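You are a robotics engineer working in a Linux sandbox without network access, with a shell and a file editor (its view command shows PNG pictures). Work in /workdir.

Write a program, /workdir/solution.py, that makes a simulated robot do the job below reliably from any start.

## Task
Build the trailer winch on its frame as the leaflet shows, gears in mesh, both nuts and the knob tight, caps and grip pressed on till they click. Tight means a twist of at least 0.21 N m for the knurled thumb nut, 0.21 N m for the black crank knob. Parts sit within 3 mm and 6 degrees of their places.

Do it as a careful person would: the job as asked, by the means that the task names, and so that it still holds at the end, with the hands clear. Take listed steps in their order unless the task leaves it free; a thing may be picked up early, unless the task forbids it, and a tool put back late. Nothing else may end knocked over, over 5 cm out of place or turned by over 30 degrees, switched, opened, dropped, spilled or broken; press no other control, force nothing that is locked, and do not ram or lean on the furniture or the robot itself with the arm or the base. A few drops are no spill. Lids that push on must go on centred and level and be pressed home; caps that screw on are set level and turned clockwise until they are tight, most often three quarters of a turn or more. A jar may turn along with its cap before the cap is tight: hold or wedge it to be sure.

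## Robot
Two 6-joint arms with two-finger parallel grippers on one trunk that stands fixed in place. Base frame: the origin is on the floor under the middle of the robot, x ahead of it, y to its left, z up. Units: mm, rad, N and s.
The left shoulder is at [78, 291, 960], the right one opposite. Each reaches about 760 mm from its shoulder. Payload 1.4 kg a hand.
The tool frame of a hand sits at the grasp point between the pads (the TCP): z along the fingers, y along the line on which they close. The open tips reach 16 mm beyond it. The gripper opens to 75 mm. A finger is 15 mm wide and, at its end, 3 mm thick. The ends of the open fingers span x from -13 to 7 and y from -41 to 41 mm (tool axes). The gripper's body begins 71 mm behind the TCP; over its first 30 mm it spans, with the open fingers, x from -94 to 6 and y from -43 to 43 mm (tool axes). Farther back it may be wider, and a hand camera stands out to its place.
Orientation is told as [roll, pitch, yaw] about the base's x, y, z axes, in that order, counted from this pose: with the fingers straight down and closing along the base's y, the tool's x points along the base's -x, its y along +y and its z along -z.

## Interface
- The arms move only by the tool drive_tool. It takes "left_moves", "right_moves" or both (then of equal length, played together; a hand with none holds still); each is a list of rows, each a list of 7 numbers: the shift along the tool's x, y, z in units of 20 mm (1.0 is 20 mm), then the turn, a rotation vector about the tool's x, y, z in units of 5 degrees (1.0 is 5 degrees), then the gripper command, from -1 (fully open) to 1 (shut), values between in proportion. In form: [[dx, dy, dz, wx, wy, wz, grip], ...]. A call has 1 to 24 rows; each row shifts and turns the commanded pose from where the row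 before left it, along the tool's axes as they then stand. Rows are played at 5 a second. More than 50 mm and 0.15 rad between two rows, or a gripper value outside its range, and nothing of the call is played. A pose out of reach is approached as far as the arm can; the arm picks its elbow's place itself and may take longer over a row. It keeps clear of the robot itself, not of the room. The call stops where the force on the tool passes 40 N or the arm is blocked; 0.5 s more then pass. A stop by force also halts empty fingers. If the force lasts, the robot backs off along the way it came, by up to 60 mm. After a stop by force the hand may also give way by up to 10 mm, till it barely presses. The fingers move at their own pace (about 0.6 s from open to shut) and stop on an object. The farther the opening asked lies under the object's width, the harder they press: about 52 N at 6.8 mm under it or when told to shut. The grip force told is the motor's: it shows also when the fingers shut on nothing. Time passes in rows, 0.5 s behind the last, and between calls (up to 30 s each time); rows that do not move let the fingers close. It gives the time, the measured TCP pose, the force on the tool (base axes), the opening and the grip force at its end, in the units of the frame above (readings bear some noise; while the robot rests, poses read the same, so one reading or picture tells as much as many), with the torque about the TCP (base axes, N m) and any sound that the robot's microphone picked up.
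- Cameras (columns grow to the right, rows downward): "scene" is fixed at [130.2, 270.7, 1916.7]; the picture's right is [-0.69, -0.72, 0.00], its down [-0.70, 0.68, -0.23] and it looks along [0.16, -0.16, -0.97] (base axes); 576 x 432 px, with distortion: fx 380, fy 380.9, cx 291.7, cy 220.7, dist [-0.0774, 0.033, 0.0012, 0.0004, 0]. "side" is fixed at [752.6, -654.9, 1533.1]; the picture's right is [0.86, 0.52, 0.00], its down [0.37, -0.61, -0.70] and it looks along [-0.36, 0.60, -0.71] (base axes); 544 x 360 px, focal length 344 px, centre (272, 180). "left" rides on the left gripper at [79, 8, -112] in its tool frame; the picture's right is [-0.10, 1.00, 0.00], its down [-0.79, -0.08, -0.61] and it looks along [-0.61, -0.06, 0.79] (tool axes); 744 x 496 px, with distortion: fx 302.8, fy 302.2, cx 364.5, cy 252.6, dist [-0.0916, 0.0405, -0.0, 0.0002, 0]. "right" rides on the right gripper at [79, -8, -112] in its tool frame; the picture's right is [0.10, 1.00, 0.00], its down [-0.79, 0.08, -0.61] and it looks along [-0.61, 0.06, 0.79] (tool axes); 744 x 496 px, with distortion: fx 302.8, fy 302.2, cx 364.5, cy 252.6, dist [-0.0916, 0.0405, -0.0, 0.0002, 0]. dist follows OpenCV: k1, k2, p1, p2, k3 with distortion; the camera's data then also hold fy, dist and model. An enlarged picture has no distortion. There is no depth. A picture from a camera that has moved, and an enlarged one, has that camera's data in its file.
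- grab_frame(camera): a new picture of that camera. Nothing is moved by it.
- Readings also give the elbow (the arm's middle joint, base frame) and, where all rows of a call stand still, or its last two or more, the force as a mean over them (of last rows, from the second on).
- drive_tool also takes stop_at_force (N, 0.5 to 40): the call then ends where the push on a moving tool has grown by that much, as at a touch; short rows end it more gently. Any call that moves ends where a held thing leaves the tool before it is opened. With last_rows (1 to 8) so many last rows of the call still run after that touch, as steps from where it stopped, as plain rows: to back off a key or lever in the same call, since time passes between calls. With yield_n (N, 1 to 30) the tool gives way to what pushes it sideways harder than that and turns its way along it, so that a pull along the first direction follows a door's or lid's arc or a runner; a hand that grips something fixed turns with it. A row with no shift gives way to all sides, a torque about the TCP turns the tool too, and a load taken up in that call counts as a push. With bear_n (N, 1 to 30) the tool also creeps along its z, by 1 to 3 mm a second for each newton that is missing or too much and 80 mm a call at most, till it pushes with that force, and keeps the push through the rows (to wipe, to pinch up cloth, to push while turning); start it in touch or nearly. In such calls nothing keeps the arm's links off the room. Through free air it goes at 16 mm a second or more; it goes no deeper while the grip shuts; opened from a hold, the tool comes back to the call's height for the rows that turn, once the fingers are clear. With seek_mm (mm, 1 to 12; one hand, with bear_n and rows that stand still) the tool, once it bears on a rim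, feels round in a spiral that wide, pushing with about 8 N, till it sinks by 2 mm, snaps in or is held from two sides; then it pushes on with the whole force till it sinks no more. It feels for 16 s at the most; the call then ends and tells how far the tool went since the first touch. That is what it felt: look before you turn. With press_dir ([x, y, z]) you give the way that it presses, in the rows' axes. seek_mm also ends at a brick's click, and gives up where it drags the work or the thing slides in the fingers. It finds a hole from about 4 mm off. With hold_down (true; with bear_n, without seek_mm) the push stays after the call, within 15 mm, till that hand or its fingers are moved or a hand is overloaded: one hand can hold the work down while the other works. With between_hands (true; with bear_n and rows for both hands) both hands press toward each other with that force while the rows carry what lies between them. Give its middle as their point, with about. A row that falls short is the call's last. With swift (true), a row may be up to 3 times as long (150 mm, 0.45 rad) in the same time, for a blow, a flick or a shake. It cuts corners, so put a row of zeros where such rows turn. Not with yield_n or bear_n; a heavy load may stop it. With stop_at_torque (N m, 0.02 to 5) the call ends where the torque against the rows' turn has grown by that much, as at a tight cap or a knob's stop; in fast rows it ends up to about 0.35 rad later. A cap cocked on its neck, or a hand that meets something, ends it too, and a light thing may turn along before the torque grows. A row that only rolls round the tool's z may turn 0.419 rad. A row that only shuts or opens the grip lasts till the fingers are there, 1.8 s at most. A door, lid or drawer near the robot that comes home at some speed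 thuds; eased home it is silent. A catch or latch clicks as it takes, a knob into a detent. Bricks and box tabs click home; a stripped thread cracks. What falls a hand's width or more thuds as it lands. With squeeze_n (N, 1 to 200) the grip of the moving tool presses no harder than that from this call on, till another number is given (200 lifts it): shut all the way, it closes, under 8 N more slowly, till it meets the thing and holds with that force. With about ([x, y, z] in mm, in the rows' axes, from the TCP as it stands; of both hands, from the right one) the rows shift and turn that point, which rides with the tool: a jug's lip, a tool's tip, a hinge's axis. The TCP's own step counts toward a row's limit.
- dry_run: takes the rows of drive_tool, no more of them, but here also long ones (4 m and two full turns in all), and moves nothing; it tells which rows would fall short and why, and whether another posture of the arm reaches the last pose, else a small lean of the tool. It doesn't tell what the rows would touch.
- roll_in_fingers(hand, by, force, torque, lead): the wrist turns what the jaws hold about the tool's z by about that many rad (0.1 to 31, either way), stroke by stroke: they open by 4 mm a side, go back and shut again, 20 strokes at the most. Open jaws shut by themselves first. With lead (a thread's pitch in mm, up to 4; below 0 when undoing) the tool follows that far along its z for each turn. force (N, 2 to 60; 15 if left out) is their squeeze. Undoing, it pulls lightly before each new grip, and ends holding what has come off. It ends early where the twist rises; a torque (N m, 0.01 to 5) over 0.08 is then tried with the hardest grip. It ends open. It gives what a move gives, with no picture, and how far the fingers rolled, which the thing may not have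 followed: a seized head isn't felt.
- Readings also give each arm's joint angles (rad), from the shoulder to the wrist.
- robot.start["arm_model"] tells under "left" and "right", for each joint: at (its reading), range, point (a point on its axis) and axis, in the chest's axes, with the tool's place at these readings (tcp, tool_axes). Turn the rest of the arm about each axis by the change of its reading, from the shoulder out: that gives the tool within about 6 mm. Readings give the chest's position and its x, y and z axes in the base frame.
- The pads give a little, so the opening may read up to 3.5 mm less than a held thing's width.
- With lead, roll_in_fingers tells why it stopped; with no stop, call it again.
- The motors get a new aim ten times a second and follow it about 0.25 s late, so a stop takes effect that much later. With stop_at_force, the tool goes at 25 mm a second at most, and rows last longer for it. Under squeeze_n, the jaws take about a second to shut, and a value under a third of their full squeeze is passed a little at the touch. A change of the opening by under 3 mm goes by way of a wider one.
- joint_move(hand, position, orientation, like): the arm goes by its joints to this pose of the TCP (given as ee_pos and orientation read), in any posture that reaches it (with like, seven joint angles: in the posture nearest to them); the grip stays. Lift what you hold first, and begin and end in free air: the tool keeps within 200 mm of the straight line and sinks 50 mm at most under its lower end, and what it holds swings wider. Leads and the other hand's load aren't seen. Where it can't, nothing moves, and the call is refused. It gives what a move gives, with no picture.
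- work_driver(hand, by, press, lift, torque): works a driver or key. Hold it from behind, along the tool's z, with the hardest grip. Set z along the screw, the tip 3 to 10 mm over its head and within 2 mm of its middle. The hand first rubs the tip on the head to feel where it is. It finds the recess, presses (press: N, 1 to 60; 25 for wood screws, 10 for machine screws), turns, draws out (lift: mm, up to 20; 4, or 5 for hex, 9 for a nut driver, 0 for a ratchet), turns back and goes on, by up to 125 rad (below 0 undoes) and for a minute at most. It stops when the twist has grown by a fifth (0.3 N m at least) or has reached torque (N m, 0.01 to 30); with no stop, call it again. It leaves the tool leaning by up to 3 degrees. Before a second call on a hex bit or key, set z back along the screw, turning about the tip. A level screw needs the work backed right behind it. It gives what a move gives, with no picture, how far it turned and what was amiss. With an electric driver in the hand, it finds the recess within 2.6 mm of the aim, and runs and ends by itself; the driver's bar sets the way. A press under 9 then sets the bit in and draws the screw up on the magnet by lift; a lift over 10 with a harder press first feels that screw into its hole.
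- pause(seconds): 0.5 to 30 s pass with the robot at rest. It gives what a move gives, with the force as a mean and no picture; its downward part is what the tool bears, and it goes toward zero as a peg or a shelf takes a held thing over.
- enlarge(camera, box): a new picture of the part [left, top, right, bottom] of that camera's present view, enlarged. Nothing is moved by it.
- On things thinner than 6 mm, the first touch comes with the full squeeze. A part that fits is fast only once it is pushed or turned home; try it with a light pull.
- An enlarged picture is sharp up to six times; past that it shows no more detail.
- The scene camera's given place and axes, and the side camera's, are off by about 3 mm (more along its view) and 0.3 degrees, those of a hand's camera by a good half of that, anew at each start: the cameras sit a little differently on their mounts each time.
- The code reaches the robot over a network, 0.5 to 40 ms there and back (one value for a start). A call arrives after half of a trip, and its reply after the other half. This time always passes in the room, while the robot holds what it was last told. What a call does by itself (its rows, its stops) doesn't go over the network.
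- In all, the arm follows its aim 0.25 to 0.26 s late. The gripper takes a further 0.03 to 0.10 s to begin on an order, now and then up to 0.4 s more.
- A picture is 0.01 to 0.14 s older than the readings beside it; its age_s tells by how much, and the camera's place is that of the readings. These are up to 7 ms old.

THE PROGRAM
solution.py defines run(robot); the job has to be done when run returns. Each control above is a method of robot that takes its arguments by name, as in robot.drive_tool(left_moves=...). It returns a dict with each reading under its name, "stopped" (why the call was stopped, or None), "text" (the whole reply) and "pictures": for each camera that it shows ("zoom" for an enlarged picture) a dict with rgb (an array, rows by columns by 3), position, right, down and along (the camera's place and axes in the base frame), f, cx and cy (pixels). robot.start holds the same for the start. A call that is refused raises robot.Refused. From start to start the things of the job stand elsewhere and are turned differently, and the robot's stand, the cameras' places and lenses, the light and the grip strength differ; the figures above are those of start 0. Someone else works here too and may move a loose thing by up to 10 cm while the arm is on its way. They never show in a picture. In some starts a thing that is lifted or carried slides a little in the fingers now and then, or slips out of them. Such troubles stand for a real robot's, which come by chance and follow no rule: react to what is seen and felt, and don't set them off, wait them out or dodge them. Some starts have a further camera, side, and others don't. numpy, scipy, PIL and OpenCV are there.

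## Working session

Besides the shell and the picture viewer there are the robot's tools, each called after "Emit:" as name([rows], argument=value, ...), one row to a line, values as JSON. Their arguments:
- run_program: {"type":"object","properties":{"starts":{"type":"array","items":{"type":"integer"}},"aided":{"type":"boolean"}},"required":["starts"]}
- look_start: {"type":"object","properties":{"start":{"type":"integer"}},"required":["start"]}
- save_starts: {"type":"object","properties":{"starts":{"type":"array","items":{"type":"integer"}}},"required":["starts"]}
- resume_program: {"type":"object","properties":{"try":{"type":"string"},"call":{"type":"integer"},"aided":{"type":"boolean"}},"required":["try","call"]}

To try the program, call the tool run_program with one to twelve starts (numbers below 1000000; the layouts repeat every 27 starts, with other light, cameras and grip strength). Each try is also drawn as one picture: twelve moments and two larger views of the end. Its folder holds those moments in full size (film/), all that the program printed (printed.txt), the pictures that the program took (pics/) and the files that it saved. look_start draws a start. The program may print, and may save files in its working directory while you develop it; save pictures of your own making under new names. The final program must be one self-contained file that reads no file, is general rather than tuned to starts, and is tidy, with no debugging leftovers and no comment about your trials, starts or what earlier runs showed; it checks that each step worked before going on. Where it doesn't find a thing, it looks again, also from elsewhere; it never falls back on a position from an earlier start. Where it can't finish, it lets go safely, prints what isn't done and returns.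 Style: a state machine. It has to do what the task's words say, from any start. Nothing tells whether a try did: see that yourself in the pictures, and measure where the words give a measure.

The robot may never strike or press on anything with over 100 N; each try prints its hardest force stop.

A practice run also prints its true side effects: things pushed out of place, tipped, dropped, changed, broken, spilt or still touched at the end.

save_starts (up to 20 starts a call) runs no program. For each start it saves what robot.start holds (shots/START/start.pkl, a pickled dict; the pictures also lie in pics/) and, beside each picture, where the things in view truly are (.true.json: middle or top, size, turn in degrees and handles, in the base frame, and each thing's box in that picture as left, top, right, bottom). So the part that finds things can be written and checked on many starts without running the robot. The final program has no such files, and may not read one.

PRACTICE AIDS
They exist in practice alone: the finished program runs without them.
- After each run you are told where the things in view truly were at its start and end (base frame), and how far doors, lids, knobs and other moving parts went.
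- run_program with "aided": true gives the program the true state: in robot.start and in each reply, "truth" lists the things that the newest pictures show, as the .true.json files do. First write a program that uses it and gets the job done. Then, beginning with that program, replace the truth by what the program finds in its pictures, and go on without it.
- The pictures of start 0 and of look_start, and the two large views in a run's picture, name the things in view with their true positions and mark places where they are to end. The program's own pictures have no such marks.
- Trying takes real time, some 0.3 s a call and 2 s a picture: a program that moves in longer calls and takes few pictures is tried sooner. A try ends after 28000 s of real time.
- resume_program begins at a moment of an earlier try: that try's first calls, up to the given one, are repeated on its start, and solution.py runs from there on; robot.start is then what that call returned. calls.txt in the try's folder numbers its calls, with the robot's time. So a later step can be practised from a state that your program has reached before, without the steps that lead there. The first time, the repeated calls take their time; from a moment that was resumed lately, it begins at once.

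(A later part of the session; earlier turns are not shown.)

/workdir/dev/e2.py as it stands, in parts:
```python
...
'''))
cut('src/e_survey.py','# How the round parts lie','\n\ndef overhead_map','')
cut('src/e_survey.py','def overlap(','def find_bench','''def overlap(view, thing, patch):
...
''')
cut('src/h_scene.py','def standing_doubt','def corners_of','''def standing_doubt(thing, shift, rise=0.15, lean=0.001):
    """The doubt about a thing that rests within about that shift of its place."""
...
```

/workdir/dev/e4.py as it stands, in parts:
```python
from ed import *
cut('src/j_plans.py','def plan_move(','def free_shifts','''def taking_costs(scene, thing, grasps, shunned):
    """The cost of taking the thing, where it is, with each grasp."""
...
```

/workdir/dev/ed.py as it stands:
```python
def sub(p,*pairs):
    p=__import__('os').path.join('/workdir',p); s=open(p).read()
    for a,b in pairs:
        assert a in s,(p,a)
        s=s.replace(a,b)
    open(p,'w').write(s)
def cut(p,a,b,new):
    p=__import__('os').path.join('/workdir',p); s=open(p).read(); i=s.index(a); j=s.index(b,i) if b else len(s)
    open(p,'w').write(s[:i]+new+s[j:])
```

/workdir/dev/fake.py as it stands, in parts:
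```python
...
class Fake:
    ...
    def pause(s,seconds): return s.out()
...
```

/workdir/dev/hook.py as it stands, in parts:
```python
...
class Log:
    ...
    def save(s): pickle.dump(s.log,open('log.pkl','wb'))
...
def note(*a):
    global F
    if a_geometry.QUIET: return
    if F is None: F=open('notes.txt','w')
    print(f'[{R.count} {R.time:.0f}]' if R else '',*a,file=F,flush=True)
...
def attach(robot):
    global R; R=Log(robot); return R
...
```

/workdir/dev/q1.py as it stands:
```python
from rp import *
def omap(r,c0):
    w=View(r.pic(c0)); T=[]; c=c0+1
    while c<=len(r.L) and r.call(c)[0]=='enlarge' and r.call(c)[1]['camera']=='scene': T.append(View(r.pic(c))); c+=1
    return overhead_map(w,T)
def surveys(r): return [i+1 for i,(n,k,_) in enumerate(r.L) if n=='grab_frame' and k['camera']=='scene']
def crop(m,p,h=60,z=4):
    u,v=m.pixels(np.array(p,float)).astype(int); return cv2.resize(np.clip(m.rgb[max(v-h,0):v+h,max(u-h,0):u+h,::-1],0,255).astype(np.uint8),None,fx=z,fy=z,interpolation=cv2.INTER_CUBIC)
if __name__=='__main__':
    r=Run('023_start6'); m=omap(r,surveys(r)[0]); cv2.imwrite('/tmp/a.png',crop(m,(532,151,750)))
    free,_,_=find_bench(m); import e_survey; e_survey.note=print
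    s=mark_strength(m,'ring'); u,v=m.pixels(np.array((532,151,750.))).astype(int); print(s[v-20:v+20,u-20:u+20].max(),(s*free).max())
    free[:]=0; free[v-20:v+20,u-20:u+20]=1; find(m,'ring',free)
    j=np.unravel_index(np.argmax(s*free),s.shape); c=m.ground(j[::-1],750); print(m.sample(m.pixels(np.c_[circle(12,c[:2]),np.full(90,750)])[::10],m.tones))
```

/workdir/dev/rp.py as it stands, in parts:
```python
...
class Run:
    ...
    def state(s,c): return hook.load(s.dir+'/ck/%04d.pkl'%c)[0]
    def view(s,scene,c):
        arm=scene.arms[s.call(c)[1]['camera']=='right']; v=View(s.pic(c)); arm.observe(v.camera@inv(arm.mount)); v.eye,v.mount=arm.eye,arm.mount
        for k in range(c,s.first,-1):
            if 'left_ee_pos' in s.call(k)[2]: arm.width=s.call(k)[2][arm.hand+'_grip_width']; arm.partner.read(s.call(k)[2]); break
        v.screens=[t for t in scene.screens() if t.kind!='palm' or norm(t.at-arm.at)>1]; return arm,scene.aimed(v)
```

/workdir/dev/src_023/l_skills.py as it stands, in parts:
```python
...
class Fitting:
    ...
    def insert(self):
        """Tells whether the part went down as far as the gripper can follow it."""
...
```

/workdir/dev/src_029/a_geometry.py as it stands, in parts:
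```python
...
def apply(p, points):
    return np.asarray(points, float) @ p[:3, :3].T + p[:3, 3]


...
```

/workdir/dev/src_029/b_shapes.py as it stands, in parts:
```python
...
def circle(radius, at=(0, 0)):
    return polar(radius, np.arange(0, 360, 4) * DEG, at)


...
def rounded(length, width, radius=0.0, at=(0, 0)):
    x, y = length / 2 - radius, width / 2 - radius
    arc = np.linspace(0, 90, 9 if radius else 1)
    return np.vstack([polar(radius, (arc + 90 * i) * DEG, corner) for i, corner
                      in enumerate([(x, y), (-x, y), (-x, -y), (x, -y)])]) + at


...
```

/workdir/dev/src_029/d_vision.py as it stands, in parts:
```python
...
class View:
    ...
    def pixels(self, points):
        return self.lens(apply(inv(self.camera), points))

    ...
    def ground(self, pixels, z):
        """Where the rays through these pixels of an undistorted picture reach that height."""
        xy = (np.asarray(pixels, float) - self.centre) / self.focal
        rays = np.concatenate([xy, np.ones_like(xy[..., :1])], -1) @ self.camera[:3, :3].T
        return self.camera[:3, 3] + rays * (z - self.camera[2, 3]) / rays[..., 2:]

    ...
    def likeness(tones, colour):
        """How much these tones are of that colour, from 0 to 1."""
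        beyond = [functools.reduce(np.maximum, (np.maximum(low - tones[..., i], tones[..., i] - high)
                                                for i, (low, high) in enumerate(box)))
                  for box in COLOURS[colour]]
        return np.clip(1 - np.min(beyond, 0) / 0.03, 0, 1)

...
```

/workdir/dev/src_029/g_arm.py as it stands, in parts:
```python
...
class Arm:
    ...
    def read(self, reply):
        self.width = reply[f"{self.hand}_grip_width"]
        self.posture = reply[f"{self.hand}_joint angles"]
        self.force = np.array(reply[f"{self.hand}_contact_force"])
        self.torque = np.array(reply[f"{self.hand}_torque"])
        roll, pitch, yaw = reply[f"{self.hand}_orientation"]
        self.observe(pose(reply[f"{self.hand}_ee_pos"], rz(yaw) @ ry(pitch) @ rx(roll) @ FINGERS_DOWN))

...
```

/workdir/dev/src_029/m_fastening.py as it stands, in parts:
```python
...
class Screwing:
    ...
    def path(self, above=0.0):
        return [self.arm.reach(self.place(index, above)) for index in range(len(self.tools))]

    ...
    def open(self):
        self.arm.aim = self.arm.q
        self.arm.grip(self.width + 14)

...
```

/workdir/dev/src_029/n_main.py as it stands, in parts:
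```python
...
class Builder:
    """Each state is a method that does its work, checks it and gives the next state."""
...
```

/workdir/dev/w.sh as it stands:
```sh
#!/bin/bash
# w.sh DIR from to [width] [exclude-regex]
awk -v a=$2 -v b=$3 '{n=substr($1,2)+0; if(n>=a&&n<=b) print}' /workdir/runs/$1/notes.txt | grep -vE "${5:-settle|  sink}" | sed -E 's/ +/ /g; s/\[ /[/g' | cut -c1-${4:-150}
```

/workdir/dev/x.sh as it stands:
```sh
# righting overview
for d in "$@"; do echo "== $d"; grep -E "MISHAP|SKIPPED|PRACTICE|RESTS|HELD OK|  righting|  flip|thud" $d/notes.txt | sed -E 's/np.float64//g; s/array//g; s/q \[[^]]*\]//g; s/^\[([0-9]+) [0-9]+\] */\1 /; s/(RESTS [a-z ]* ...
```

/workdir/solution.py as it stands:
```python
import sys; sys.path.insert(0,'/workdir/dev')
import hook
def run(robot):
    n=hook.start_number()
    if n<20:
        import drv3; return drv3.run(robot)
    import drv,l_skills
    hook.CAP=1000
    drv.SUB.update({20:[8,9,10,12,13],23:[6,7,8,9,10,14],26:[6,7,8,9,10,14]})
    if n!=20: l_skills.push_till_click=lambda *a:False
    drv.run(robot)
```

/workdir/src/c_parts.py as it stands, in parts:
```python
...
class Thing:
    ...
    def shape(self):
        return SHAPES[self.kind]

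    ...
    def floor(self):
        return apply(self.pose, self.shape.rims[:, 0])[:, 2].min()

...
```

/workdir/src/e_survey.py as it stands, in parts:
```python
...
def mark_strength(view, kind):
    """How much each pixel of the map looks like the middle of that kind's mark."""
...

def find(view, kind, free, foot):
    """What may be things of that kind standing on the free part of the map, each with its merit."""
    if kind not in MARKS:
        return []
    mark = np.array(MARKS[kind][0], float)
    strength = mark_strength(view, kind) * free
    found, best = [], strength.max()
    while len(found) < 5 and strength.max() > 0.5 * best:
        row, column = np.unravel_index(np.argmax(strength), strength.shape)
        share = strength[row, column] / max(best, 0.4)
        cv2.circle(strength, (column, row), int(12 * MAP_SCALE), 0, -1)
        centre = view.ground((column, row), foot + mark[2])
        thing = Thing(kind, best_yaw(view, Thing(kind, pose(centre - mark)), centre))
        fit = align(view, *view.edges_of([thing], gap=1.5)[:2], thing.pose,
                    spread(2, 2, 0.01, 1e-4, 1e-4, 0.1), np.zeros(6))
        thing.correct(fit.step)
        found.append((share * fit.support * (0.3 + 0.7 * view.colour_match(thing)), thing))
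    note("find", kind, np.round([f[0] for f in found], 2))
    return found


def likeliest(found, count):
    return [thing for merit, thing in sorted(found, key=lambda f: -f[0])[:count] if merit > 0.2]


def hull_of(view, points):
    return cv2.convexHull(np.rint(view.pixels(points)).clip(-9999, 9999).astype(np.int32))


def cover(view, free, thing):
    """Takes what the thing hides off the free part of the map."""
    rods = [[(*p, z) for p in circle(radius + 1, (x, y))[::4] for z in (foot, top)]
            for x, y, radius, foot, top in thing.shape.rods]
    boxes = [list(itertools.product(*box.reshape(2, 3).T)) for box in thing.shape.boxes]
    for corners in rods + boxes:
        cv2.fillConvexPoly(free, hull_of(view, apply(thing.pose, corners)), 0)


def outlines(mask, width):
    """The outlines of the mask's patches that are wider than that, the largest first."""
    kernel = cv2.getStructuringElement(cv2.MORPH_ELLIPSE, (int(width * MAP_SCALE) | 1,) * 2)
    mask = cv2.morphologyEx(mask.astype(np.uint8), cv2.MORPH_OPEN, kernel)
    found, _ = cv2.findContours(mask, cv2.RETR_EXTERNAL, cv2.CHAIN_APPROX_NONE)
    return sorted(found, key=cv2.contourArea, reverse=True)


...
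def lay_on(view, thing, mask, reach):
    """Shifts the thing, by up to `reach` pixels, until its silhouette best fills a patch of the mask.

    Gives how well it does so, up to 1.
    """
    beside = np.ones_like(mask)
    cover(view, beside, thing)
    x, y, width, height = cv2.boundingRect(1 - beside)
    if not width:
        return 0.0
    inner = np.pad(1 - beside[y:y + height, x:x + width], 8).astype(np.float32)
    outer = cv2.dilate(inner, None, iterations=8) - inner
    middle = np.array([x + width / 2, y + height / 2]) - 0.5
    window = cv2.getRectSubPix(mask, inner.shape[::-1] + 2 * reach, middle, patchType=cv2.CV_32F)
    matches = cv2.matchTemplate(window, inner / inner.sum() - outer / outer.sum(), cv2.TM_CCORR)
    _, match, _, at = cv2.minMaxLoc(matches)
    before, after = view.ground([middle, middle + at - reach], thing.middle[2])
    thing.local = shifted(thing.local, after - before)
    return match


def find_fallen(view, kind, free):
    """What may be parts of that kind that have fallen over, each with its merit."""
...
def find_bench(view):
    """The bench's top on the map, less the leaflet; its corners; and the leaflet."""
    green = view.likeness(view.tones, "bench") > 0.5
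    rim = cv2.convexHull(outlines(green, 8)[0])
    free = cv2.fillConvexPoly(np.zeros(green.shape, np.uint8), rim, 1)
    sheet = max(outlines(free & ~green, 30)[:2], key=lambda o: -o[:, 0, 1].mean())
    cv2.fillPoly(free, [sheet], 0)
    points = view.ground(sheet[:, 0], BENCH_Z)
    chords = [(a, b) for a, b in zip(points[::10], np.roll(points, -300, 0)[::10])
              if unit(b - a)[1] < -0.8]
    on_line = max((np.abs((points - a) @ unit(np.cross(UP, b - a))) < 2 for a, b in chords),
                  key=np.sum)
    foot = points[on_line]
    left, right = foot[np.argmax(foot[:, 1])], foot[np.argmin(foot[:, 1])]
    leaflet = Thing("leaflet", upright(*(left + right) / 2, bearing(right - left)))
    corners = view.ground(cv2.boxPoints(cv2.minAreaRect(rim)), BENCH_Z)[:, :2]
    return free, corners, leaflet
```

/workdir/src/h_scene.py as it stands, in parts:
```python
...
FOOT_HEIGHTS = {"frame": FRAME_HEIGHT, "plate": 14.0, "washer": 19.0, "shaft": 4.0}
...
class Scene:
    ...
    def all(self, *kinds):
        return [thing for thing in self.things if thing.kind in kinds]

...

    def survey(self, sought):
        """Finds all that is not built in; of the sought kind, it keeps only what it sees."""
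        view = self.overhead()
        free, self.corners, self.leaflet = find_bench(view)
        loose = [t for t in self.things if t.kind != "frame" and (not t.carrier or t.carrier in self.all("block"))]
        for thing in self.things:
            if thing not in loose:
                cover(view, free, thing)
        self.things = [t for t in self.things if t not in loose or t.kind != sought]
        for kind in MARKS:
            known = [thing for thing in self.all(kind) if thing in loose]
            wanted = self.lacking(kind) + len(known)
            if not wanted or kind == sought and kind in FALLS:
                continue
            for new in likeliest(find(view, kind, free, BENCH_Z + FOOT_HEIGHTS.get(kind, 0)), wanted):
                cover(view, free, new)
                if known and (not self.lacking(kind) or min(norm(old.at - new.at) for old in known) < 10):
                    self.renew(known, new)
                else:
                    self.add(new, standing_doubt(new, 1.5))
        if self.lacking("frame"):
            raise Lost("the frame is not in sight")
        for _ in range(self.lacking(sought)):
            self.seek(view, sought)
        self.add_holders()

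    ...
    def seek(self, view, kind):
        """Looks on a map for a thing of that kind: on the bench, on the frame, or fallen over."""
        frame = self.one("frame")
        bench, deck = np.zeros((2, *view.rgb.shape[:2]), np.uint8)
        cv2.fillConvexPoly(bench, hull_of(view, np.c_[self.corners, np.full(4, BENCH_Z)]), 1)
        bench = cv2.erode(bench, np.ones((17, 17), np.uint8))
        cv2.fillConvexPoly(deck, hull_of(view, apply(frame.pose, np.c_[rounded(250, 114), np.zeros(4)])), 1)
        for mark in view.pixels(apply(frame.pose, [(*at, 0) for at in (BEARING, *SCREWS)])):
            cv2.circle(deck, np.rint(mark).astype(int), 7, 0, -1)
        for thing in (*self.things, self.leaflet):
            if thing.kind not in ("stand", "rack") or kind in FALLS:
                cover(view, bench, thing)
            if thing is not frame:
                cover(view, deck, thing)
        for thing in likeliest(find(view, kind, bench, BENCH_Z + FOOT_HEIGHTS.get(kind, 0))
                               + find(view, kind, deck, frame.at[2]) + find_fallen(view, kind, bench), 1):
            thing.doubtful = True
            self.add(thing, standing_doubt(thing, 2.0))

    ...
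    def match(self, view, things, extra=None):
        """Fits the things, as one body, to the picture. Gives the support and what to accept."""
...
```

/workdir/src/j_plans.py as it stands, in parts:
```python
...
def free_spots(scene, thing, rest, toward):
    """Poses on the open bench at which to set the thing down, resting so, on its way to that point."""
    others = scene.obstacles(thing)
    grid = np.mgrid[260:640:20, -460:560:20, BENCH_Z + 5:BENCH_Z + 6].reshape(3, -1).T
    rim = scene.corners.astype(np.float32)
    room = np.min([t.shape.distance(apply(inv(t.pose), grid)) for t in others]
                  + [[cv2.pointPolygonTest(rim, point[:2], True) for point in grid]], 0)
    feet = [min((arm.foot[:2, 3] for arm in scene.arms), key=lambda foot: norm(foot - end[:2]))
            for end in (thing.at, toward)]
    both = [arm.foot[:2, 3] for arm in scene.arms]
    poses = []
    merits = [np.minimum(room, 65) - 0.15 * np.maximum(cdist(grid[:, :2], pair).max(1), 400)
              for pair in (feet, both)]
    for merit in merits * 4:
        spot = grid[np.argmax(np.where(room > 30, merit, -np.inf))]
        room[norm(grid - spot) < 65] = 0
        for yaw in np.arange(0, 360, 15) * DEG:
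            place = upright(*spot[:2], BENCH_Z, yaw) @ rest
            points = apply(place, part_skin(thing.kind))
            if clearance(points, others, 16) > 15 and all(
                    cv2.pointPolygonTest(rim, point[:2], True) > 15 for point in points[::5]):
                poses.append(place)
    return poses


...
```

```bash
cd /workdir; grep -m1 missing runs/030_start*/notes.txt runs/029_start*/notes.txt runs/028_start*/notes.txt | grep -v '\[\]'; grep "find tube" runs/030_start7/notes.txt | head -2; bash dev/w.sh 029_start26 112 130 150 'route|find |fit' | head -24; grep -m2 -E "MISHAP" runs/028_start22/notes.txt; grep CHECKPOINT runs/028_start22/notes.txt | sed -n 8,16p; cat dev/hook.py dev/drv.py
```

```text
runs/030_start7/notes.txt:[20 9] missing ['tube']
runs/029_start7/notes.txt:[20 9] missing ['tube']
runs/028_start7/notes.txt:[20 9] missing ['tube']
[20 9] find tube [0.51]
[93 143] find tube [0.51]
[112 174] nudged [-1.11 -0.32 0.28 -0.38 0.3 0.08] [3. 2.4 -0.3] 15.0
[114 175] TRUTH yellow cap err [2.61 -6.71 -0.39] yaw 0.0 [500.0, 138.0, 793.0] [786.0, 799.0] lean 0.9
[115 175] TRUTH yellow cap err [3.67 -6.39 -0.19] yaw 0.0 [500.0, 138.0, 793.0] [786.0, 799.0] lean 0.6
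[115 175] off [0.21 0.19 -6.67 -0.47 0.45 0.16] sd [0.24 0.27 0.16]
[116 177] lowered [-0.24 1.25 0.99 0.2 0.08 -0.07] [0.4 0.8 1.7] 15.0
[118 180] CHECKPOINT inspect yellow cap
[120 181] TRUTH yellow cap err [3.47 -6.27 1.02] yaw 0.0 [500.0, 138.0, 792.0] [786.0, 798.0] lean 0.0
[121 181] TRUTH yellow cap err [3.18 -6.44 0.46] yaw 0.0 [500.0, 138.0, 792.0] [786.0, 798.0] lean 0.2
[121 181] CHECK yellow cap[np.True_, np.True_] [-0.23 0.2 0.57 -0.12 -0.11 -0.11] [0.4 0.1 -1.5] 24.8
[121 181] CHECKPOINT press yellow cap
[121 181] make way right 8 of 39
[126 193] TRUTH yellow cap err [3.22 -6.53 0.48] yaw 0.0 [500.0, 138.0, 792.0] [786.0, 798.0] lean 0.2
[127 195] settle [-2.1 6.3 -10.9 18.9 -34.6 3.8] miss 7.4 dz -0.1 [0. 0. 0. 0. 0. 0.]
[128 198] settle [-21.7 6.5 -0.6 -0.1 -61.9 -6.5] miss 21.6 dz -2.4 [-6. 3. -0. -0. -6. -3.]
[129 200] settle [-20.6 6.6 0.5 -1.2 -62.1 -5.5] miss 21.1 dz -2.7 [-12. 5. -0. -1. -12. -5.]
[129 200] MISHAP Stopped("something is in the hand's way") 
[129 200] CHECKPOINT recover yellow cap
[91 165] MISHAP Lost('the drum has slipped out') 
[133 233] MISHAP Lost('the drum is nowhere to be seen') 
[77 133] CHECKPOINT choose drum
[77 133] CHECKPOINT fetch drum
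[90 160] CHECKPOINT fit drum
[91 165] CHECKPOINT recover drum
[94 169] CHECKPOINT survey drum
[112 183] CHECKPOINT choose drum
[112 183] CHECKPOINT search drum
[133 233] CHECKPOINT recover drum
[135 237] CHECKPOINT survey drum
"""Development harness: call log, notes with sim time, overlays."""
import sys,os,pickle,time,json,glob,importlib
sys.path[:0]=['/workdir/src','/workdir/dev']
import numpy as np,cv2
np.set_printoptions(precision=2,suppress=True,linewidth=200)
class Log:
    def __init__(s,robot): s.r=robot; s.log=[]; s.start=robot.start; s.Refused=robot.Refused; s.time=robot.start['time_s']; s.truth=robot.start.get('truth'); s.count=0
    def __getattr__(s,n):
        if n.startswith('__'): raise AttributeError(n)
        def f(**k):
            if s.time>CAP: raise TimeoutError('sim cap')
            r=getattr(s.r,n)(**k); s.count+=1; s.log.append((n,k,{a:b for a,b in r.items() if a!='pictures'})); s.time=r.get('time_s',s.time)
            if r.get('truth'): s.truth=r['truth']
            odd=[l for l in r['text'].split('\n') if n not in('enlarge','grab_frame') and l and not l.startswith(('left_','right_','time_s','chest','left joints allow','right joints allow'))]
            odd=[l for l in odd if 'stops so far' not in l and 'every row is in reach' not in l]
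            if odd: note('  REPLY',*odd)
            return r
        return f
    def save(s): pickle.dump(s.log,open('log.pkl','wb'))
R=None; F=None; CAP=3600
def note(*a):
    global F
    if a_geometry.QUIET: return
    if F is None: F=open('notes.txt','w')
    print(f'[{R.count} {R.time:.0f}]' if R else '',*a,file=F,flush=True)
import a_geometry; a_geometry.note=note
def attach(robot):
    global R; R=Log(robot); return R
def show(view,things,tag=''):
    from util import draw
    os.makedirs('ov',exist_ok=True)
    if R and R.truth and len(things)<6:
        for t in things:
            G=[g for g in R.truth if NAMES.get(t.kind,'#') in g['name']]
            if G:
                o={'pawl':-13,'crank':56}.get(t.kind,0); c=a_geometry.apply(t.pose,(o,0,t.shape.height/2)); g=min(G,key=lambda g:np.linalg.norm(c-g['centre']))
                from c_parts import PERIODS
                note('     TRUTH',t.kind,'err',c-g['centre'],'yaw %.1f'%(np.degrees(a_geometry.wrap(a_geometry.yaw_of(t.pose)-np.radians(g['yaw']),PERIODS[t.kind])) if t.kind in PERIODS else 0),g['centre'],g['foot_top_z'],'lean %.1f'%np.degrees(a_geometry.lean_of(t.pose)))
    with open('obs.pkl','ab') as f: pickle.dump((R.count,view.camera,[(t.kind,t.pose,type(t.carrier).__name__) for t in things],[(t.kind,t.pose) for t in getattr(view,'screens',()) if t not in things]),f)
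    cv2.imwrite(f'ov/{R.count if R else 0:04d}_{things[0].kind.replace(" ","")}{tag}.jpg',draw(view,things,getattr(view,'screens',())),[1,90])
a_geometry.show=show
class P(pickle.Pickler):
    def persistent_id(s,o): return 'robot' if isinstance(o,Log) else None
class U(pickle.Unpickler):
    def persistent_load(s,i): return R
def last_reading():
    for n,k,r in reversed(R.log):
        if 'left_ee_pos' in r: return r
    return R.start
def checkpoint(obj,label=''):
    os.makedirs('ck',exist_ok=True); r=last_reading(); name=f'ck/{R.count:04d}'
    with open(name+'.pkl','wb') as f: P(f).dump(obj)
    json.dump([R.count,R.time,r['left_ee_pos']+r['right_ee_pos']],open(name+'.json','w')); note('CHECKPOINT',label); R.save()
def start_number(): return int(os.getcwd().split('start')[-1].split('_')[0])
def restore():
    if R.start['time_s']<1: return None
    best=[]
    for f in glob.glob(f'/workdir/runs/*_start{start_number()}/ck/*.json')+glob.glob(f'/workdir/runs/*_start{start_number()}_*/ck/*.json'):
        c,t,p=json.load(open(f)); best.append((round(abs(t-R.start['time_s'])+np.abs(np.array(p)-(R.start['left_ee_pos']+R.start['right_ee_pos'])).sum(),1),f,c))
    d,f,R.count=min(best); note('RESTORED',f,d)
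    return U(open(f[:-4]+'pkl','rb')).load()
def load(f): return U(open(f,'rb')).load()
a_geometry.checkpoint=checkpoint
NAMES={'washer':'washer','drum':'strap drum','cheek':'cheek','shaft':'pinion','ring':'ratchet','pawl':'red pawl','tube':'tube','plate':'side plate','bush':'bush','crank':'winch crank','nut':'thumb nut','knob':'knob','yellow cap':'yellow'}
import sys; sys.path.insert(0,'/workdir/dev')
import hook,traceback
from n_main import *
SUB={}
SKIP=('ring','yellow cap','bush','nut','blue cap','cheek','washer','knob')
def run(robot):
    robot=hook.attach(robot)
    real=Builder.give_up
    def give_up(b):
        if b.todo and b.step.kind in SKIP and len(b.todo)>1 and not any(a.held for a in b.scene.arms):
            note('SKIPPED',b.step.kind); print('skipped',b.step.kind,b.mishaps[-1])
            if b.fitting: b.done.append(b.thing)
            b.todo.pop(0); b.fitting=None; b.mishaps=[]; b.tried=[]; return b.recover
        return real(b)
    Builder.give_up=give_up
    try:
        st=hook.restore()
        if st is None:
            b=Builder(robot); name='survey'
            if hook.start_number() in SUB: b.todo=[STEPS[i] for i in SUB[hook.start_number()]]
        else: b,name=st
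        b.run(getattr(b,name))
    except Exception: note(traceback.format_exc()); print(traceback.format_exc()[-300:])
    finally: robot.save()
```

```bash
cd /workdir/dev; cat > v7.py <<'E'
from q1 import *
r=Run('030_start7'); m=omap(r,surveys(r)[0])
free,_,_=find_bench(m); s=mark_strength(m,'tube')
for p in((280,54,810),(480,-94,810)):
    u,v=m.pixels(np.array(p,float)).astype(int); print(s[v-15:v+15,u-15:u+15].max(),free[v,u])
sc=r.state(20).scene; print([(t.kind,t.at.round()) for t in sc.things if t.kind in('tube','nut','knob','washer','crank','grip','ring')])
cv2.imwrite('../view/k003.png',np.hstack([crop(m,p,100,2) for p in((280,54,810),(480,-94,810))]))
E
python3 v7.py; grep -E "MISHAP|search" ../runs/028_start7/notes.txt | head -5
```

```text
0.66586673 0
0.6490547 1
[('washer', array([340., 507., 759.])), ('washer', array([343., 451., 759.])), ('knob', array([307., -56., 740.])), ('nut', array([390.,  36., 740.])), ('nut', array([365., -66., 740.])), ('tube', array([482., -92., 740.])), ('crank', array([369., 141., 740.])), ('ring', array([454., 709., 740.])), ('grip', array([ 444., -200.,  740.]))]
[409 614] CHECKPOINT search tubeTraceback (most recent call last):
  File "/workdir/dev/v7.py", line 7, in <module>
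    cv2.imwrite('../view/k003.png',np.hstack([crop(m,p,100,2) for p in((280,54,810),(480,-94,810))]))
                                   ~~~~~~~~~^^^^^^^^^^^^^^^^^^^^^^^^^^^^^^^^^^^^^^^^^^^^^^^^^^^^^^^^
    return _nx.concatenate(arrs, 1, dtype=dtype, casting=casting)
           ~~~~~~~~~~~~~~~^^^^^^^^^^^^^^^^^^^^^^^^^^^^^^^^^^^^^^^
ValueError: all the input array dimensions except for the concatenation axis must match exactly, but along dimension 0, the array at index 0 has size 372 and the array at index 1 has size 400
```

View /workdir/view/k003.png

```text
The path /workdir/view/k003.png does not exist. Please provide a valid path.
```

```bash
cd /workdir/dev; cat > v7.py <<'E'
from q1 import *
r=Run('030_start7'); m=omap(r,surveys(r)[0])
free,C,_=find_bench(m); im=np.clip(m.rgb[...,::-1],0,255).astype(np.uint8).copy()
cv2.drawContours(im,cv2.findContours(free,cv2.RETR_LIST,1)[0],-1,(0,0,255),3); print(C)
cv2.drawContours(im,outlines(m.likeness(m.tones,'bench')>.5,8),-1,(255,0,0),2)
cv2.imwrite('../view/k003.png',cv2.resize(im,None,fx=.5,fy=.5,interpolation=3))
E
python3 v7.py; cat u1.py | head -30
```

```text
[[ 964.06  802.34]
 [ 968.86 -384.04]
 [ 269.97 -386.87]
 [ 265.16  799.51]]
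from rp import *
import e_survey,h_scene,sys,time
from hook import NAMES
def load(s):
    m,t=pickle.load(open(f'/workdir/dev/maps/{s}.pkl','rb')); m.rgb=cv2.imdecode(m.rgb,1).astype(np.float32); return m,t
def who(p,T):
    g=min(T,key=lambda g:norm(p[:2]-g['centre'][:2])); return g['name'] if norm(p[:2]-g['centre'][:2])<22 else '?'
ALL=sorted(int(f.split('/')[-1][:-4]) for f in glob.glob('/workdir/dev/maps/*.pkl'))
def centre(t): return apply(t.pose,({'pawl':-13,'crank':56}.get(t.kind,0),0,0))
if __name__=='__main__':
  out={}
  for s in [int(a) for a in sys.argv[1:]] or ALL:
    m,T=load(s); sc=Scene.__new__(Scene); sc.tracker=Tracker(); sc.things=[]; sc.overhead=lambda:m
    real=e_survey.find; L={}
    def f(view,kind,free,foot):
        F=real(view,kind,free,foot); L[kind]=sorted([(a,who(centre(t),T),t) for a,t in F],key=lambda x:-x[0]); return F
    h_scene.find=f; t0=time.time(); sc.survey('frame')
    row=''
    for k,F in L.items():
        n=1+(k in PAIRS); bad=k in NAMES and any(NAMES[k] not in x[1] for x in F[:n])
        row+=' %s%s %.2f/%.2f'%('!!' if bad else '',k[:4],F[n-1][0] if len(F)>=n else 0,F[n][0] if len(F)>n else 0)
    print(s,'%.0fs'%(time.time()-t0),row.replace('0.','.'),flush=True)
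```

View /workdir/view/k003.png

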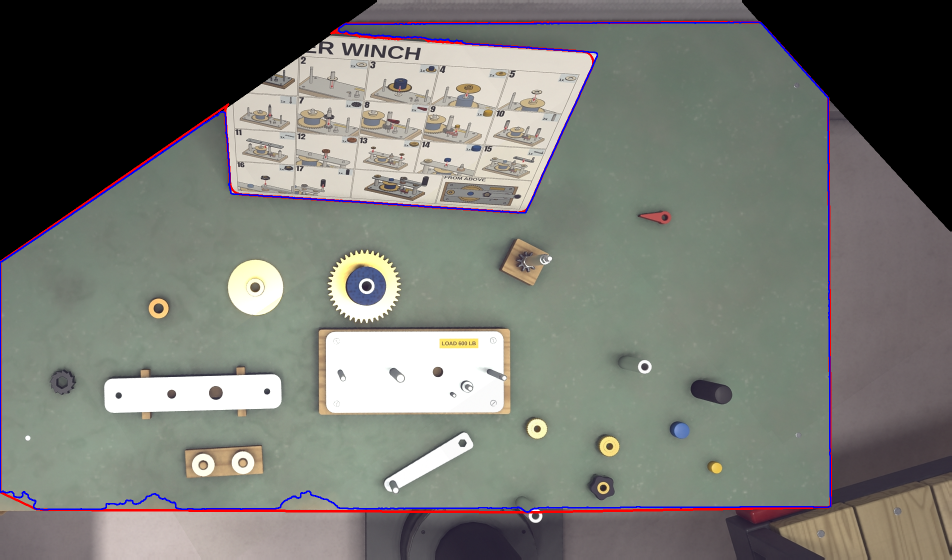

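```bash
cd /workdir; cat > /tmp/e.py <<'E'
import sys; sys.path.insert(0,'/workdir/dev')
from ed import *
sub('src/e_survey.py',('''def find(view, kind, free, foot):
    """What may be things of that kind standing on the free part of the map, each with its merit."""''','''def find(view, kind, free, floor):
    """What may be things of that kind, each with its merit, standing between the corners of that floor."""'''),
("    strength = mark_strength(view, kind) * free\n","    strength = mark_strength(view, kind) * free * mask_of(view, floor + UP * mark[2])\n"),
("view.ground((column, row), foot + mark[2])","view.ground((column, row), floor[0, 2] + mark[2])"),
('''def cover(view''','''def mask_of(view, points):
    return cv2.fillConvexPoly(np.zeros(view.rgb.shape[:2], np.uint8), hull_of(view, points), 1)


def cover(view'''),
('''def outlines(mask''','''def beside(view, things):
    """The part of the map that these things leave free."""
    free = np.ones(view.rgb.shape[:2], np.uint8)
    for thing in things:
        cover(view, free, thing)
    return free


def outlines(mask'''),
('''    beside = np.ones_like(mask)
    cover(view, beside, thing)
    x, y, width, height = cv2.boundingRect(1 - beside)
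''','''    silhouette = 1 - beside(view, [thing])
    x, y, width, height = cv2.boundingRect(silhouette)
'''),("np.pad(1 - beside[y:y","np.pad(silhouette[y:y"),
('''    """The bench's top on the map, less the leaflet; its corners; and the leaflet."""''','''    """The corners of the bench's top, and the leaflet."""'''),
('''    free = cv2.fillConvexPoly(np.zeros(green.shape, np.uint8), rim, 1)
    sheet = max(outlines(free & ~green, 30)[:2], key=lambda o: -o[:, 0, 1].mean())
    cv2.fillPoly(free, [sheet], 0)
''','''    top = cv2.fillConvexPoly(np.zeros(green.shape, np.uint8), rim, 1)
    sheet = max(outlines(top & ~green, 30)[:2], key=lambda o: -o[:, 0, 1].mean())
'''),
('''    corners = view.ground(cv2.boxPoints(cv2.minAreaRect(rim)), BENCH_Z)[:, :2]
    return free, corners, leaflet''','''    return view.ground(cv2.boxPoints(cv2.minAreaRect(rim)), BENCH_Z), leaflet'''))
sub('src/h_scene.py',("free, self.corners, self.leaflet = find_bench","self.corners, self.leaflet = find_bench"),
('''        for thing in self.things:
            if thing not in loose:
                cover(view, free, thing)
''','''        free = beside(view, [t for t in (*self.things, self.leaflet) if t not in loose])
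'''),("find(view, kind, free, BENCH_Z + FOOT_HEIGHTS.get(kind, 0))","find(view, kind, free, self.floor_for(kind))"),
('''    def survey(self, sought):''','''    def floor_for(self, kind):
        return self.corners + UP * FOOT_HEIGHTS.get(kind, 0)

    def survey(self, sought):'''))
cut('src/h_scene.py','        bench, deck = np.zeros(','            thing.doubtful = True','''        holders = [] if kind in FALLS else self.all("stand", "rack")
        bench = beside(view, [t for t in (*self.things, self.leaflet) if t not in holders])
        deck = beside(view, [t for t in self.things if t is not frame])
        for mark in view.pixels(apply(frame.pose, [(*at, 0) for at in (BEARING, *SCREWS)])):
            cv2.circle(deck, np.rint(mark).astype(int), 7, 0, -1)
        found = (find(view, kind, bench, self.floor_for(kind))
                 + find(view, kind, deck, apply(frame.pose, np.c_[rounded(250, 114), np.zeros(4)]))
                 + find_fallen(view, kind, bench & cv2.erode(mask_of(view, self.corners), None, iterations=8)))
        for thing in likeliest(found, 1):
''')
sub('src/j_plans.py',("rim = scene.corners.astype(np.float32)","rim = scene.corners[:, :2].astype(np.float32)"))
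sub('dev/u1.py',("row+=' %s%s %.2f/%.2f'%('!!' if bad else '',k[:4],F[n-1][0] if len(F)>=n else 0,F[n][0] if len(F)>n else 0)",
 "a,b=F[n-1][0] if len(F)>=n else 0,F[n][0] if len(F)>n else 0\n        if bad or a<.27 or b>.6*a: row+=' %s%s %.2f/%.2f'%('!!' if bad else '',k[:4],a,b)"))
E
python3 /tmp/e.py; cd dev; ls maps | wc -l; python3 u1.py 2>&1 | paste -sd'|' | cut -c1-3000
```

```text
29
Still running in the background as job /tmp/bash_jobs.1000/5ee23eb19e5d (pid 12512).
```

```bash
cd /workdir; cat > dev/build.py <<'E'
"""Joins src/ into one file without the development lines."""
import ast,glob,re,sys
parts=[]
for f in sorted(glob.glob('/workdir/src/[a-z]_*.py')):
    text=open(f).read(); lines=text.split('\n'); drop=set()
    for n in ast.walk(ast.parse(text)):
        if isinstance(n,ast.Expr) and isinstance(n.value,ast.Call) and getattr(n.value.func,'id','') in('note','show','checkpoint'):
            drop|=set(range(n.lineno-1,n.end_lineno))
    parts.append('\n'.join(l for i,l in enumerate(lines) if i not in drop and '# DEV' not in l and not re.match(r'from [a-z]_\w+ import \*',l)).strip('\n'))
s='\n\n\n'.join(parts)+'\n'
s=re.sub(r'\n{4,}','\n\n\n',s); s=re.sub(r'\n\n\n( +\S)',r'\n\n\1',s)
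tree=ast.parse(s); out=sys.argv[1] if len(sys.argv)>1 else '/workdir/solution.py'; open(out,'w').write(s)
words=re.findall(r'\w+',s)
names=[n.name for n in ast.walk(tree) if isinstance(n,(ast.FunctionDef,ast.ClassDef))]+[t.id for n in tree.body if isinstance(n,ast.Assign) for t in ast.walk(n.targets[0]) if isinstance(t,ast.Name)]
print(len(s.split('\n')),'lines; longest',max(map(len,s.split('\n'))),'; unused:',[n for n in names if words.count(n)<2],'; leftovers:',[w for w in('note','show','checkpoint','quiet','DEV','report') if w+'(' in s])
top=[n.name for n in tree.body if isinstance(n,(ast.FunctionDef,ast.ClassDef))]; print('twice',{n for n in top if top.count(n)>1})
for fn in ast.walk(tree):
    if isinstance(fn,ast.FunctionDef):
        st={n.id for n in ast.walk(fn) if isinstance(n,ast.Name) and isinstance(n.ctx,ast.Store)}; ld={n.id for n in ast.walk(fn) if isinstance(n,ast.Name) and isinstance(n.ctx,ast.Load)}
        if st-ld-{'_'}: print('unused local',fn.name,st-ld-{'_'})
        called={n.func.id for n in ast.walk(fn) if isinstance(n,ast.Call) and isinstance(n.func,ast.Name)}
        if (st|{a.arg for a in fn.args.args})&called&set(top): print('SHADOWED',fn.name,st&called&set(top))
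E
python3 dev/build.py /tmp/built.py; head -c 700 runs/030_start0/calls.txt; cat /tmp/bash_jobs.1000/5ee23eb19e5d/stdout
```

```text
3091 lines; longest 127 ; unused: [] ; leftovers: []
twice set()
1 4.8 s drive_tool
2 8.2 s drive_tool
3 8.2 s grab_frame
4 8.3 s enlarge
5 8.3 s enlarge
6 8.3 s enlarge
7 8.3 s enlarge
8 8.3 s enlarge
9 8.3 s enlarge
10 8.4 s enlarge
11 8.4 s enlarge
12 8.4 s enlarge
13 8.4 s enlarge
14 8.4 s enlarge
15 8.5 s enlarge
16 8.5 s enlarge
17 44.0 s drive_tool
18 45.7 s drive_tool
19 46.8 s pause
20 47.8 s pause
21 47.8 s enlarge
22 47.9 s grab_frame
23 51.4 s drive_tool
24 52.4 s pause
25 52.4 s grab_frame
26 56.0 s drive_tool
27 57.0 s pause
28 57.0 s grab_frame
29 64.0 s drive_tool
30 65.0 s pause
31 65.0 s enlarge
32 65.2 s grab_frame
33 68.7 s drive_tool
34 69.7 s pause
35 69.7 s grab_frame
36 73.7 s drive_tool
37 74.7 s pause
38 74.7 s grab_frame
39 76.529
```

```bash
cd /workdir; cat /tmp/bash_jobs.1000/5ee23eb19e5d/stdout; cat > dev/drv4.py <<'E'
import sys; sys.path.insert(0,'/workdir/dev')
import hook,traceback
from n_main import *
hook.CAP=800
def run(robot):
    robot=hook.attach(robot)
    try:
        b=Builder(robot); b.todo=[STEPS[1]]; b.run(b.survey)
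    except Exception: note(traceback.format_exc()); print(traceback.format_exc()[-300:])
    finally: robot.save()
E
cp dev/drv4.py solution.py
```

```text
29
0 36s |1 22s  fram .62/.44|2 20s  fram .61/.37|3 20s |4 17s |6 24s |9 19s |10 23s |11 15s |12 22s |13 16s |14 16s |15 25s |16 18s |18 18s |19 23s |25 23s |100 22s |101 25s |102 20s |103 22s |104 25s |105 32s  fram .57/.39|106 40s |107 42s |108 33s |109 25s |110 33s |111 38s 
```

Emit:
resume_program(try="028_start22", call=94, aided=true)

```text
start 22: the program ran to its end; ended at 169 s after 0 calls; force stops 0; side effects: none; picture: runs/031_start22/film.png
truly, at the start (base frame, mm): nylon thrust washer middle [302.0, 389.0, 760.0], turned -102.0 degrees; nylon thrust washer middle [291.0, 334.0, 760.0], turned -102.0 degrees; geared strap drum middle [540.0, 306.0, 765.0], turned -98.0 degrees; drum cheek middle [420.0, 621.0, 746.0], turned 116.0 degrees; pinion shaft middle [434.0, -99.0, 809.0], turned -68.0 degrees; ratchet ring middle [301.0, 246.0, 745.0], turned 96.0 degrees; red pawl middle [422.0, -386.0, 745.0], turned 132.0 degrees; spacer tube middle [418.0, -166.0, 775.0], turned 128.0 degrees; spacer tube middle [285.0, -91.0, 775.0], turned -73.0 degrees; upper side plate middle [410.0, 414.0, 756.0], turned -95.0 degrees; bronze bush middle [268.0, 483.0, 746.0], turned -14.0 degrees; winch crank middle [274.0, 54.0, 765.0], turned 87.0 degrees; knurled thumb nut middle [287.0, -213.0, 747.0], turned 12.0 degrees; knurled thumb nut middle [402.0, -262.0, 747.0], turned -48.0 degrees; black crank knob middle [597.0, -201.0, 748.0], turned 55.0 degrees; yellow pawl cap middle [317.0, -47.0, 746.0], turned 158.0 degrees
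truly, at the end (base frame, mm): nylon thrust washer middle [302.0, 389.0, 760.0], turned -102.0 degrees; nylon thrust washer middle [420.0, 140.0, 765.0], turned 168.0 degrees; geared strap drum middle [599.0, 159.0, 765.0], turned -78.0 degrees; drum cheek middle [420.0, 621.0, 746.0], turned 116.0 degrees; pinion shaft middle [434.0, -99.0, 809.0], turned -68.0 degrees; ratchet ring middle [301.0, 246.0, 745.0], turned 96.0 degrees; red pawl middle [422.0, -386.0, 745.0], turned 132.0 degrees; spacer tube middle [418.0, -166.0, 775.0], turned 128.0 degrees; spacer tube middle [285.0, -91.0, 775.0], turned -73.0 degrees; upper side plate middle [410.0, 414.0, 756.0], turned -95.0 degrees; bronze bush middle [268.0, 483.0, 746.0], turned -14.0 degrees; winch crank middle [274.0, 54.0, 765.0], turned 87.0 degrees; knurled thumb nut middle [287.0, -213.0, 747.0], turned 12.0 degrees; knurled thumb nut middle [402.0, -262.0, 747.0], turned -48.0 degrees; black crank knob middle [597.0, -201.0, 748.0], turned 55.0 degrees; yellow pawl cap middle [317.0, -47.0, 746.0], turned 158.0 degrees
n __init__
    self.arms = [Arm(robot, hand, self.tracker) for hand in SIDES]
                 ~~~^^^^^^^^^^^^^^^^^^^^^^^^^^^
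  File "/workdir/src/g_arm.py", line 107, in __init__
    self.lens = View(robot.start["pictures"][hand])
                     ~~~~~~~~~~~~~~~~~~~~~~~^^^^^^
KeyError: 'left'
```

```bash
cd /workdir; python3 - <<'E'
import sys; sys.path.insert(0,'dev')
from ed import *
sub('dev/drv4.py',("        b=Builder(robot);","        robot.start=dict(robot.pause(seconds=1)); robot.start['pictures']={h:robot.grab_frame(camera=h)['pictures'][h] for h in SIDES}\n        b=Builder(robot);"))
E
cp dev/drv4.py solution.py
```

```text
(no output)
```

Emit:
resume_program(try="028_start22", call=94, aided=true)

```text
start 22: the program ran to its end; ended at 804 s after 364 calls; force stops 0; side effects: winch drum is still touched; picture: runs/032_start22/film.png
truly, at the start (base frame, mm): nylon thrust washer middle [302.0, 389.0, 760.0], turned -102.0 degrees; nylon thrust washer middle [291.0, 334.0, 760.0], turned -102.0 degrees; geared strap drum middle [540.0, 306.0, 765.0], turned -98.0 degrees; drum cheek middle [420.0, 621.0, 746.0], turned 116.0 degrees; pinion shaft middle [434.0, -99.0, 809.0], turned -68.0 degrees; ratchet ring middle [301.0, 246.0, 745.0], turned 96.0 degrees; red pawl middle [422.0, -386.0, 745.0], turned 132.0 degrees; spacer tube middle [418.0, -166.0, 775.0], turned 128.0 degrees; spacer tube middle [285.0, -91.0, 775.0], turned -73.0 degrees; upper side plate middle [410.0, 414.0, 756.0], turned -95.0 degrees; bronze bush middle [268.0, 483.0, 746.0], turned -14.0 degrees; winch crank middle [274.0, 54.0, 765.0], turned 87.0 degrees; knurled thumb nut middle [287.0, -213.0, 747.0], turned 12.0 degrees; knurled thumb nut middle [402.0, -262.0, 747.0], turned -48.0 degrees; black crank knob middle [597.0, -201.0, 748.0], turned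 55.0 degrees; yellow pawl cap middle [317.0, -47.0, 746.0], turned 158.0 degrees
truly, at the end (base frame, mm): nylon thrust washer middle [302.0, 389.0, 760.0], turned -102.0 degrees; nylon thrust washer middle [420.0, 140.0, 765.0], turned 168.0 degrees; geared strap drum middle [278.0, 318.0, 802.0], turned -98.0 degrees; drum cheek middle [420.0, 621.0, 746.0], turned 116.0 degrees; pinion shaft middle [434.0, -99.0, 809.0], turned -68.0 degrees; ratchet ring middle [301.0, 246.0, 745.0], turned 96.0 degrees; red pawl middle [422.0, -386.0, 745.0], turned 132.0 degrees; spacer tube middle [418.0, -166.0, 775.0], turned 128.0 degrees; spacer tube middle [285.0, -91.0, 775.0], turned -73.0 degrees; upper side plate middle [410.0, 414.0, 756.0], turned -95.0 degrees; bronze bush middle [268.0, 483.0, 746.0], turned -14.0 degrees; winch crank middle [274.0, 54.0, 765.0], turned 87.0 degrees; knurled thumb nut middle [287.0, -213.0, 747.0], turned 12.0 degrees; knurled thumb nut middle [402.0, -262.0, 747.0], turned -48.0 degrees; black crank knob middle [597.0, -201.0, 748.0], turned 55.0 degrees; yellow pawl cap middle [317.0, -47.0, 746.0], turned 158.0 degrees
orkdir/src/g_arm.py", line 294, in rest
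    self.take_in(self.robot.pause(seconds=0.5))
                 ~~~~~~~~~~~~~~~~^^^^^^^^^^^^^
  File "/workdir/dev/hook.py", line 11, in f
    if s.time>CAP: raise TimeoutError('sim cap')
                   ^^^^^^^^^^^^^^^^^^^^^^^^^^^^^
TimeoutError: sim cap
```

```bash
cd /workdir; W=170 bash dev/x.sh runs/032_start22; grep -E "pinch|laid" runs/032_start22/notes.txt | head
```

```text
== runs/032_start22
46 RESTS drum [(247, 180, 156), (241, 180, 114), (0, 120, 156) first (241, 180, 114)
47 flip [((2.4), 'left', [35, 28], ([459., 411., 790.])), ((2.1), 'left', [20, 28], ([463., 379., 790.])), ((inf), 'right', [20, 18], ([ 298., -140.,  775.])), ((1.8), 'r
55 MISHAP Stopped('stopped in row 13 (right hand): the arm was blocked; the commanded pose is now the measured one') 
85 RESTS drum [(339, 120, -86), (0, 180, -86), (0, 120, 94) first (339, 120, -86)
86 righting left 0 cost 7.1 ['tilt 10 ', 'tilt 10 '] lean 120 [546.78 201.04 788.6 ] [339.89 530.18 788.64]
97 MISHAP Lost('the fingers missed the drum') 
123 RESTS drum [(318, 120, -84), (0, 180, -84), (0, 120, 96) first (318, 120, -84)
124 righting left 0 cost 8.0 ['tilt 10 ', 'tilt 10 '] lean 120 [544.88 201.17 788.67] [340.33 531.2  788.7 ]
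134 MISHAP Lost('the fingers missed the drum') 
159 RESTS drum [(338, 120, -84), (0, 180, -84), (0, 120, 96) first (338, 120, -84)
160 righting left 0 cost 9.1 ['tilt 10 ', 'tilt 10 '] lean 120 [545.08 201.13 788.68] [340.23 531.03 788.77]
172 MISHAP Lost('the fingers missed the drum') 
197 RESTS drum [(324, 120, -85), (0, 180, -85), (0, 120, 95) first (324, 120, -85)
198 righting left 0 cost 10.0 ['tilt 10 ', 'tilt 10 '] lean 120 [545.   201.17 788.65] [340.06 530.59 788.71]
208 MISHAP Lost('the fingers missed the drum') 
233 RESTS drum [(330, 120, -85), (0, 180, -85), (0, 120, 95) first (330, 120, -85)
234 righting left 0 cost 11.0 ['tilt 10 ', 'tilt 10 '] lean 120 [544.61 201.09 788.66] [340.14 530.77 788.7 ]
246 MISHAP Lost('the fingers missed the drum') 
272 RESTS drum [(315, 120, -85), (0, 180, -85), (0, 120, 95) first (315, 120, -85)
273 righting left 0 cost 12.0 ['tilt 10 ', 'tilt 10 '] lean 120 [544.23 201.18 788.66] [340.02 530.52 788.71]
285 MISHAP Lost('the fingers missed the drum') 
311 RESTS drum [(327, 120, -93), (325, 119, -93), (0, 180, -93) first (325, 119, -93)
312 righting left 0 cost 12.7 ['tilt 10 ', 'tilt 10 '] lean 120 [554.45 203.18 788.65] [286.6  341.17 788.65]
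323 MISHAP Lost('the fingers missed the drum') 
349 RESTS drum [(321, 120, -92), (0, 180, -92), (0, 120, 88) first (321, 120, -92)
350 righting left 0 cost 13.7 ['tilt 10 ', 'tilt 10 '] lean 120 [556.12 203.69 788.59] [286.56 341.2  788.62]
[53 267]   pinch [-0.65  1.43  2.46] [-2.4 -2.1  1.3]
[54 268]   pinched [ 5.36  6.99 20.56] [-0.2 -1.   0.2] 5.7
```

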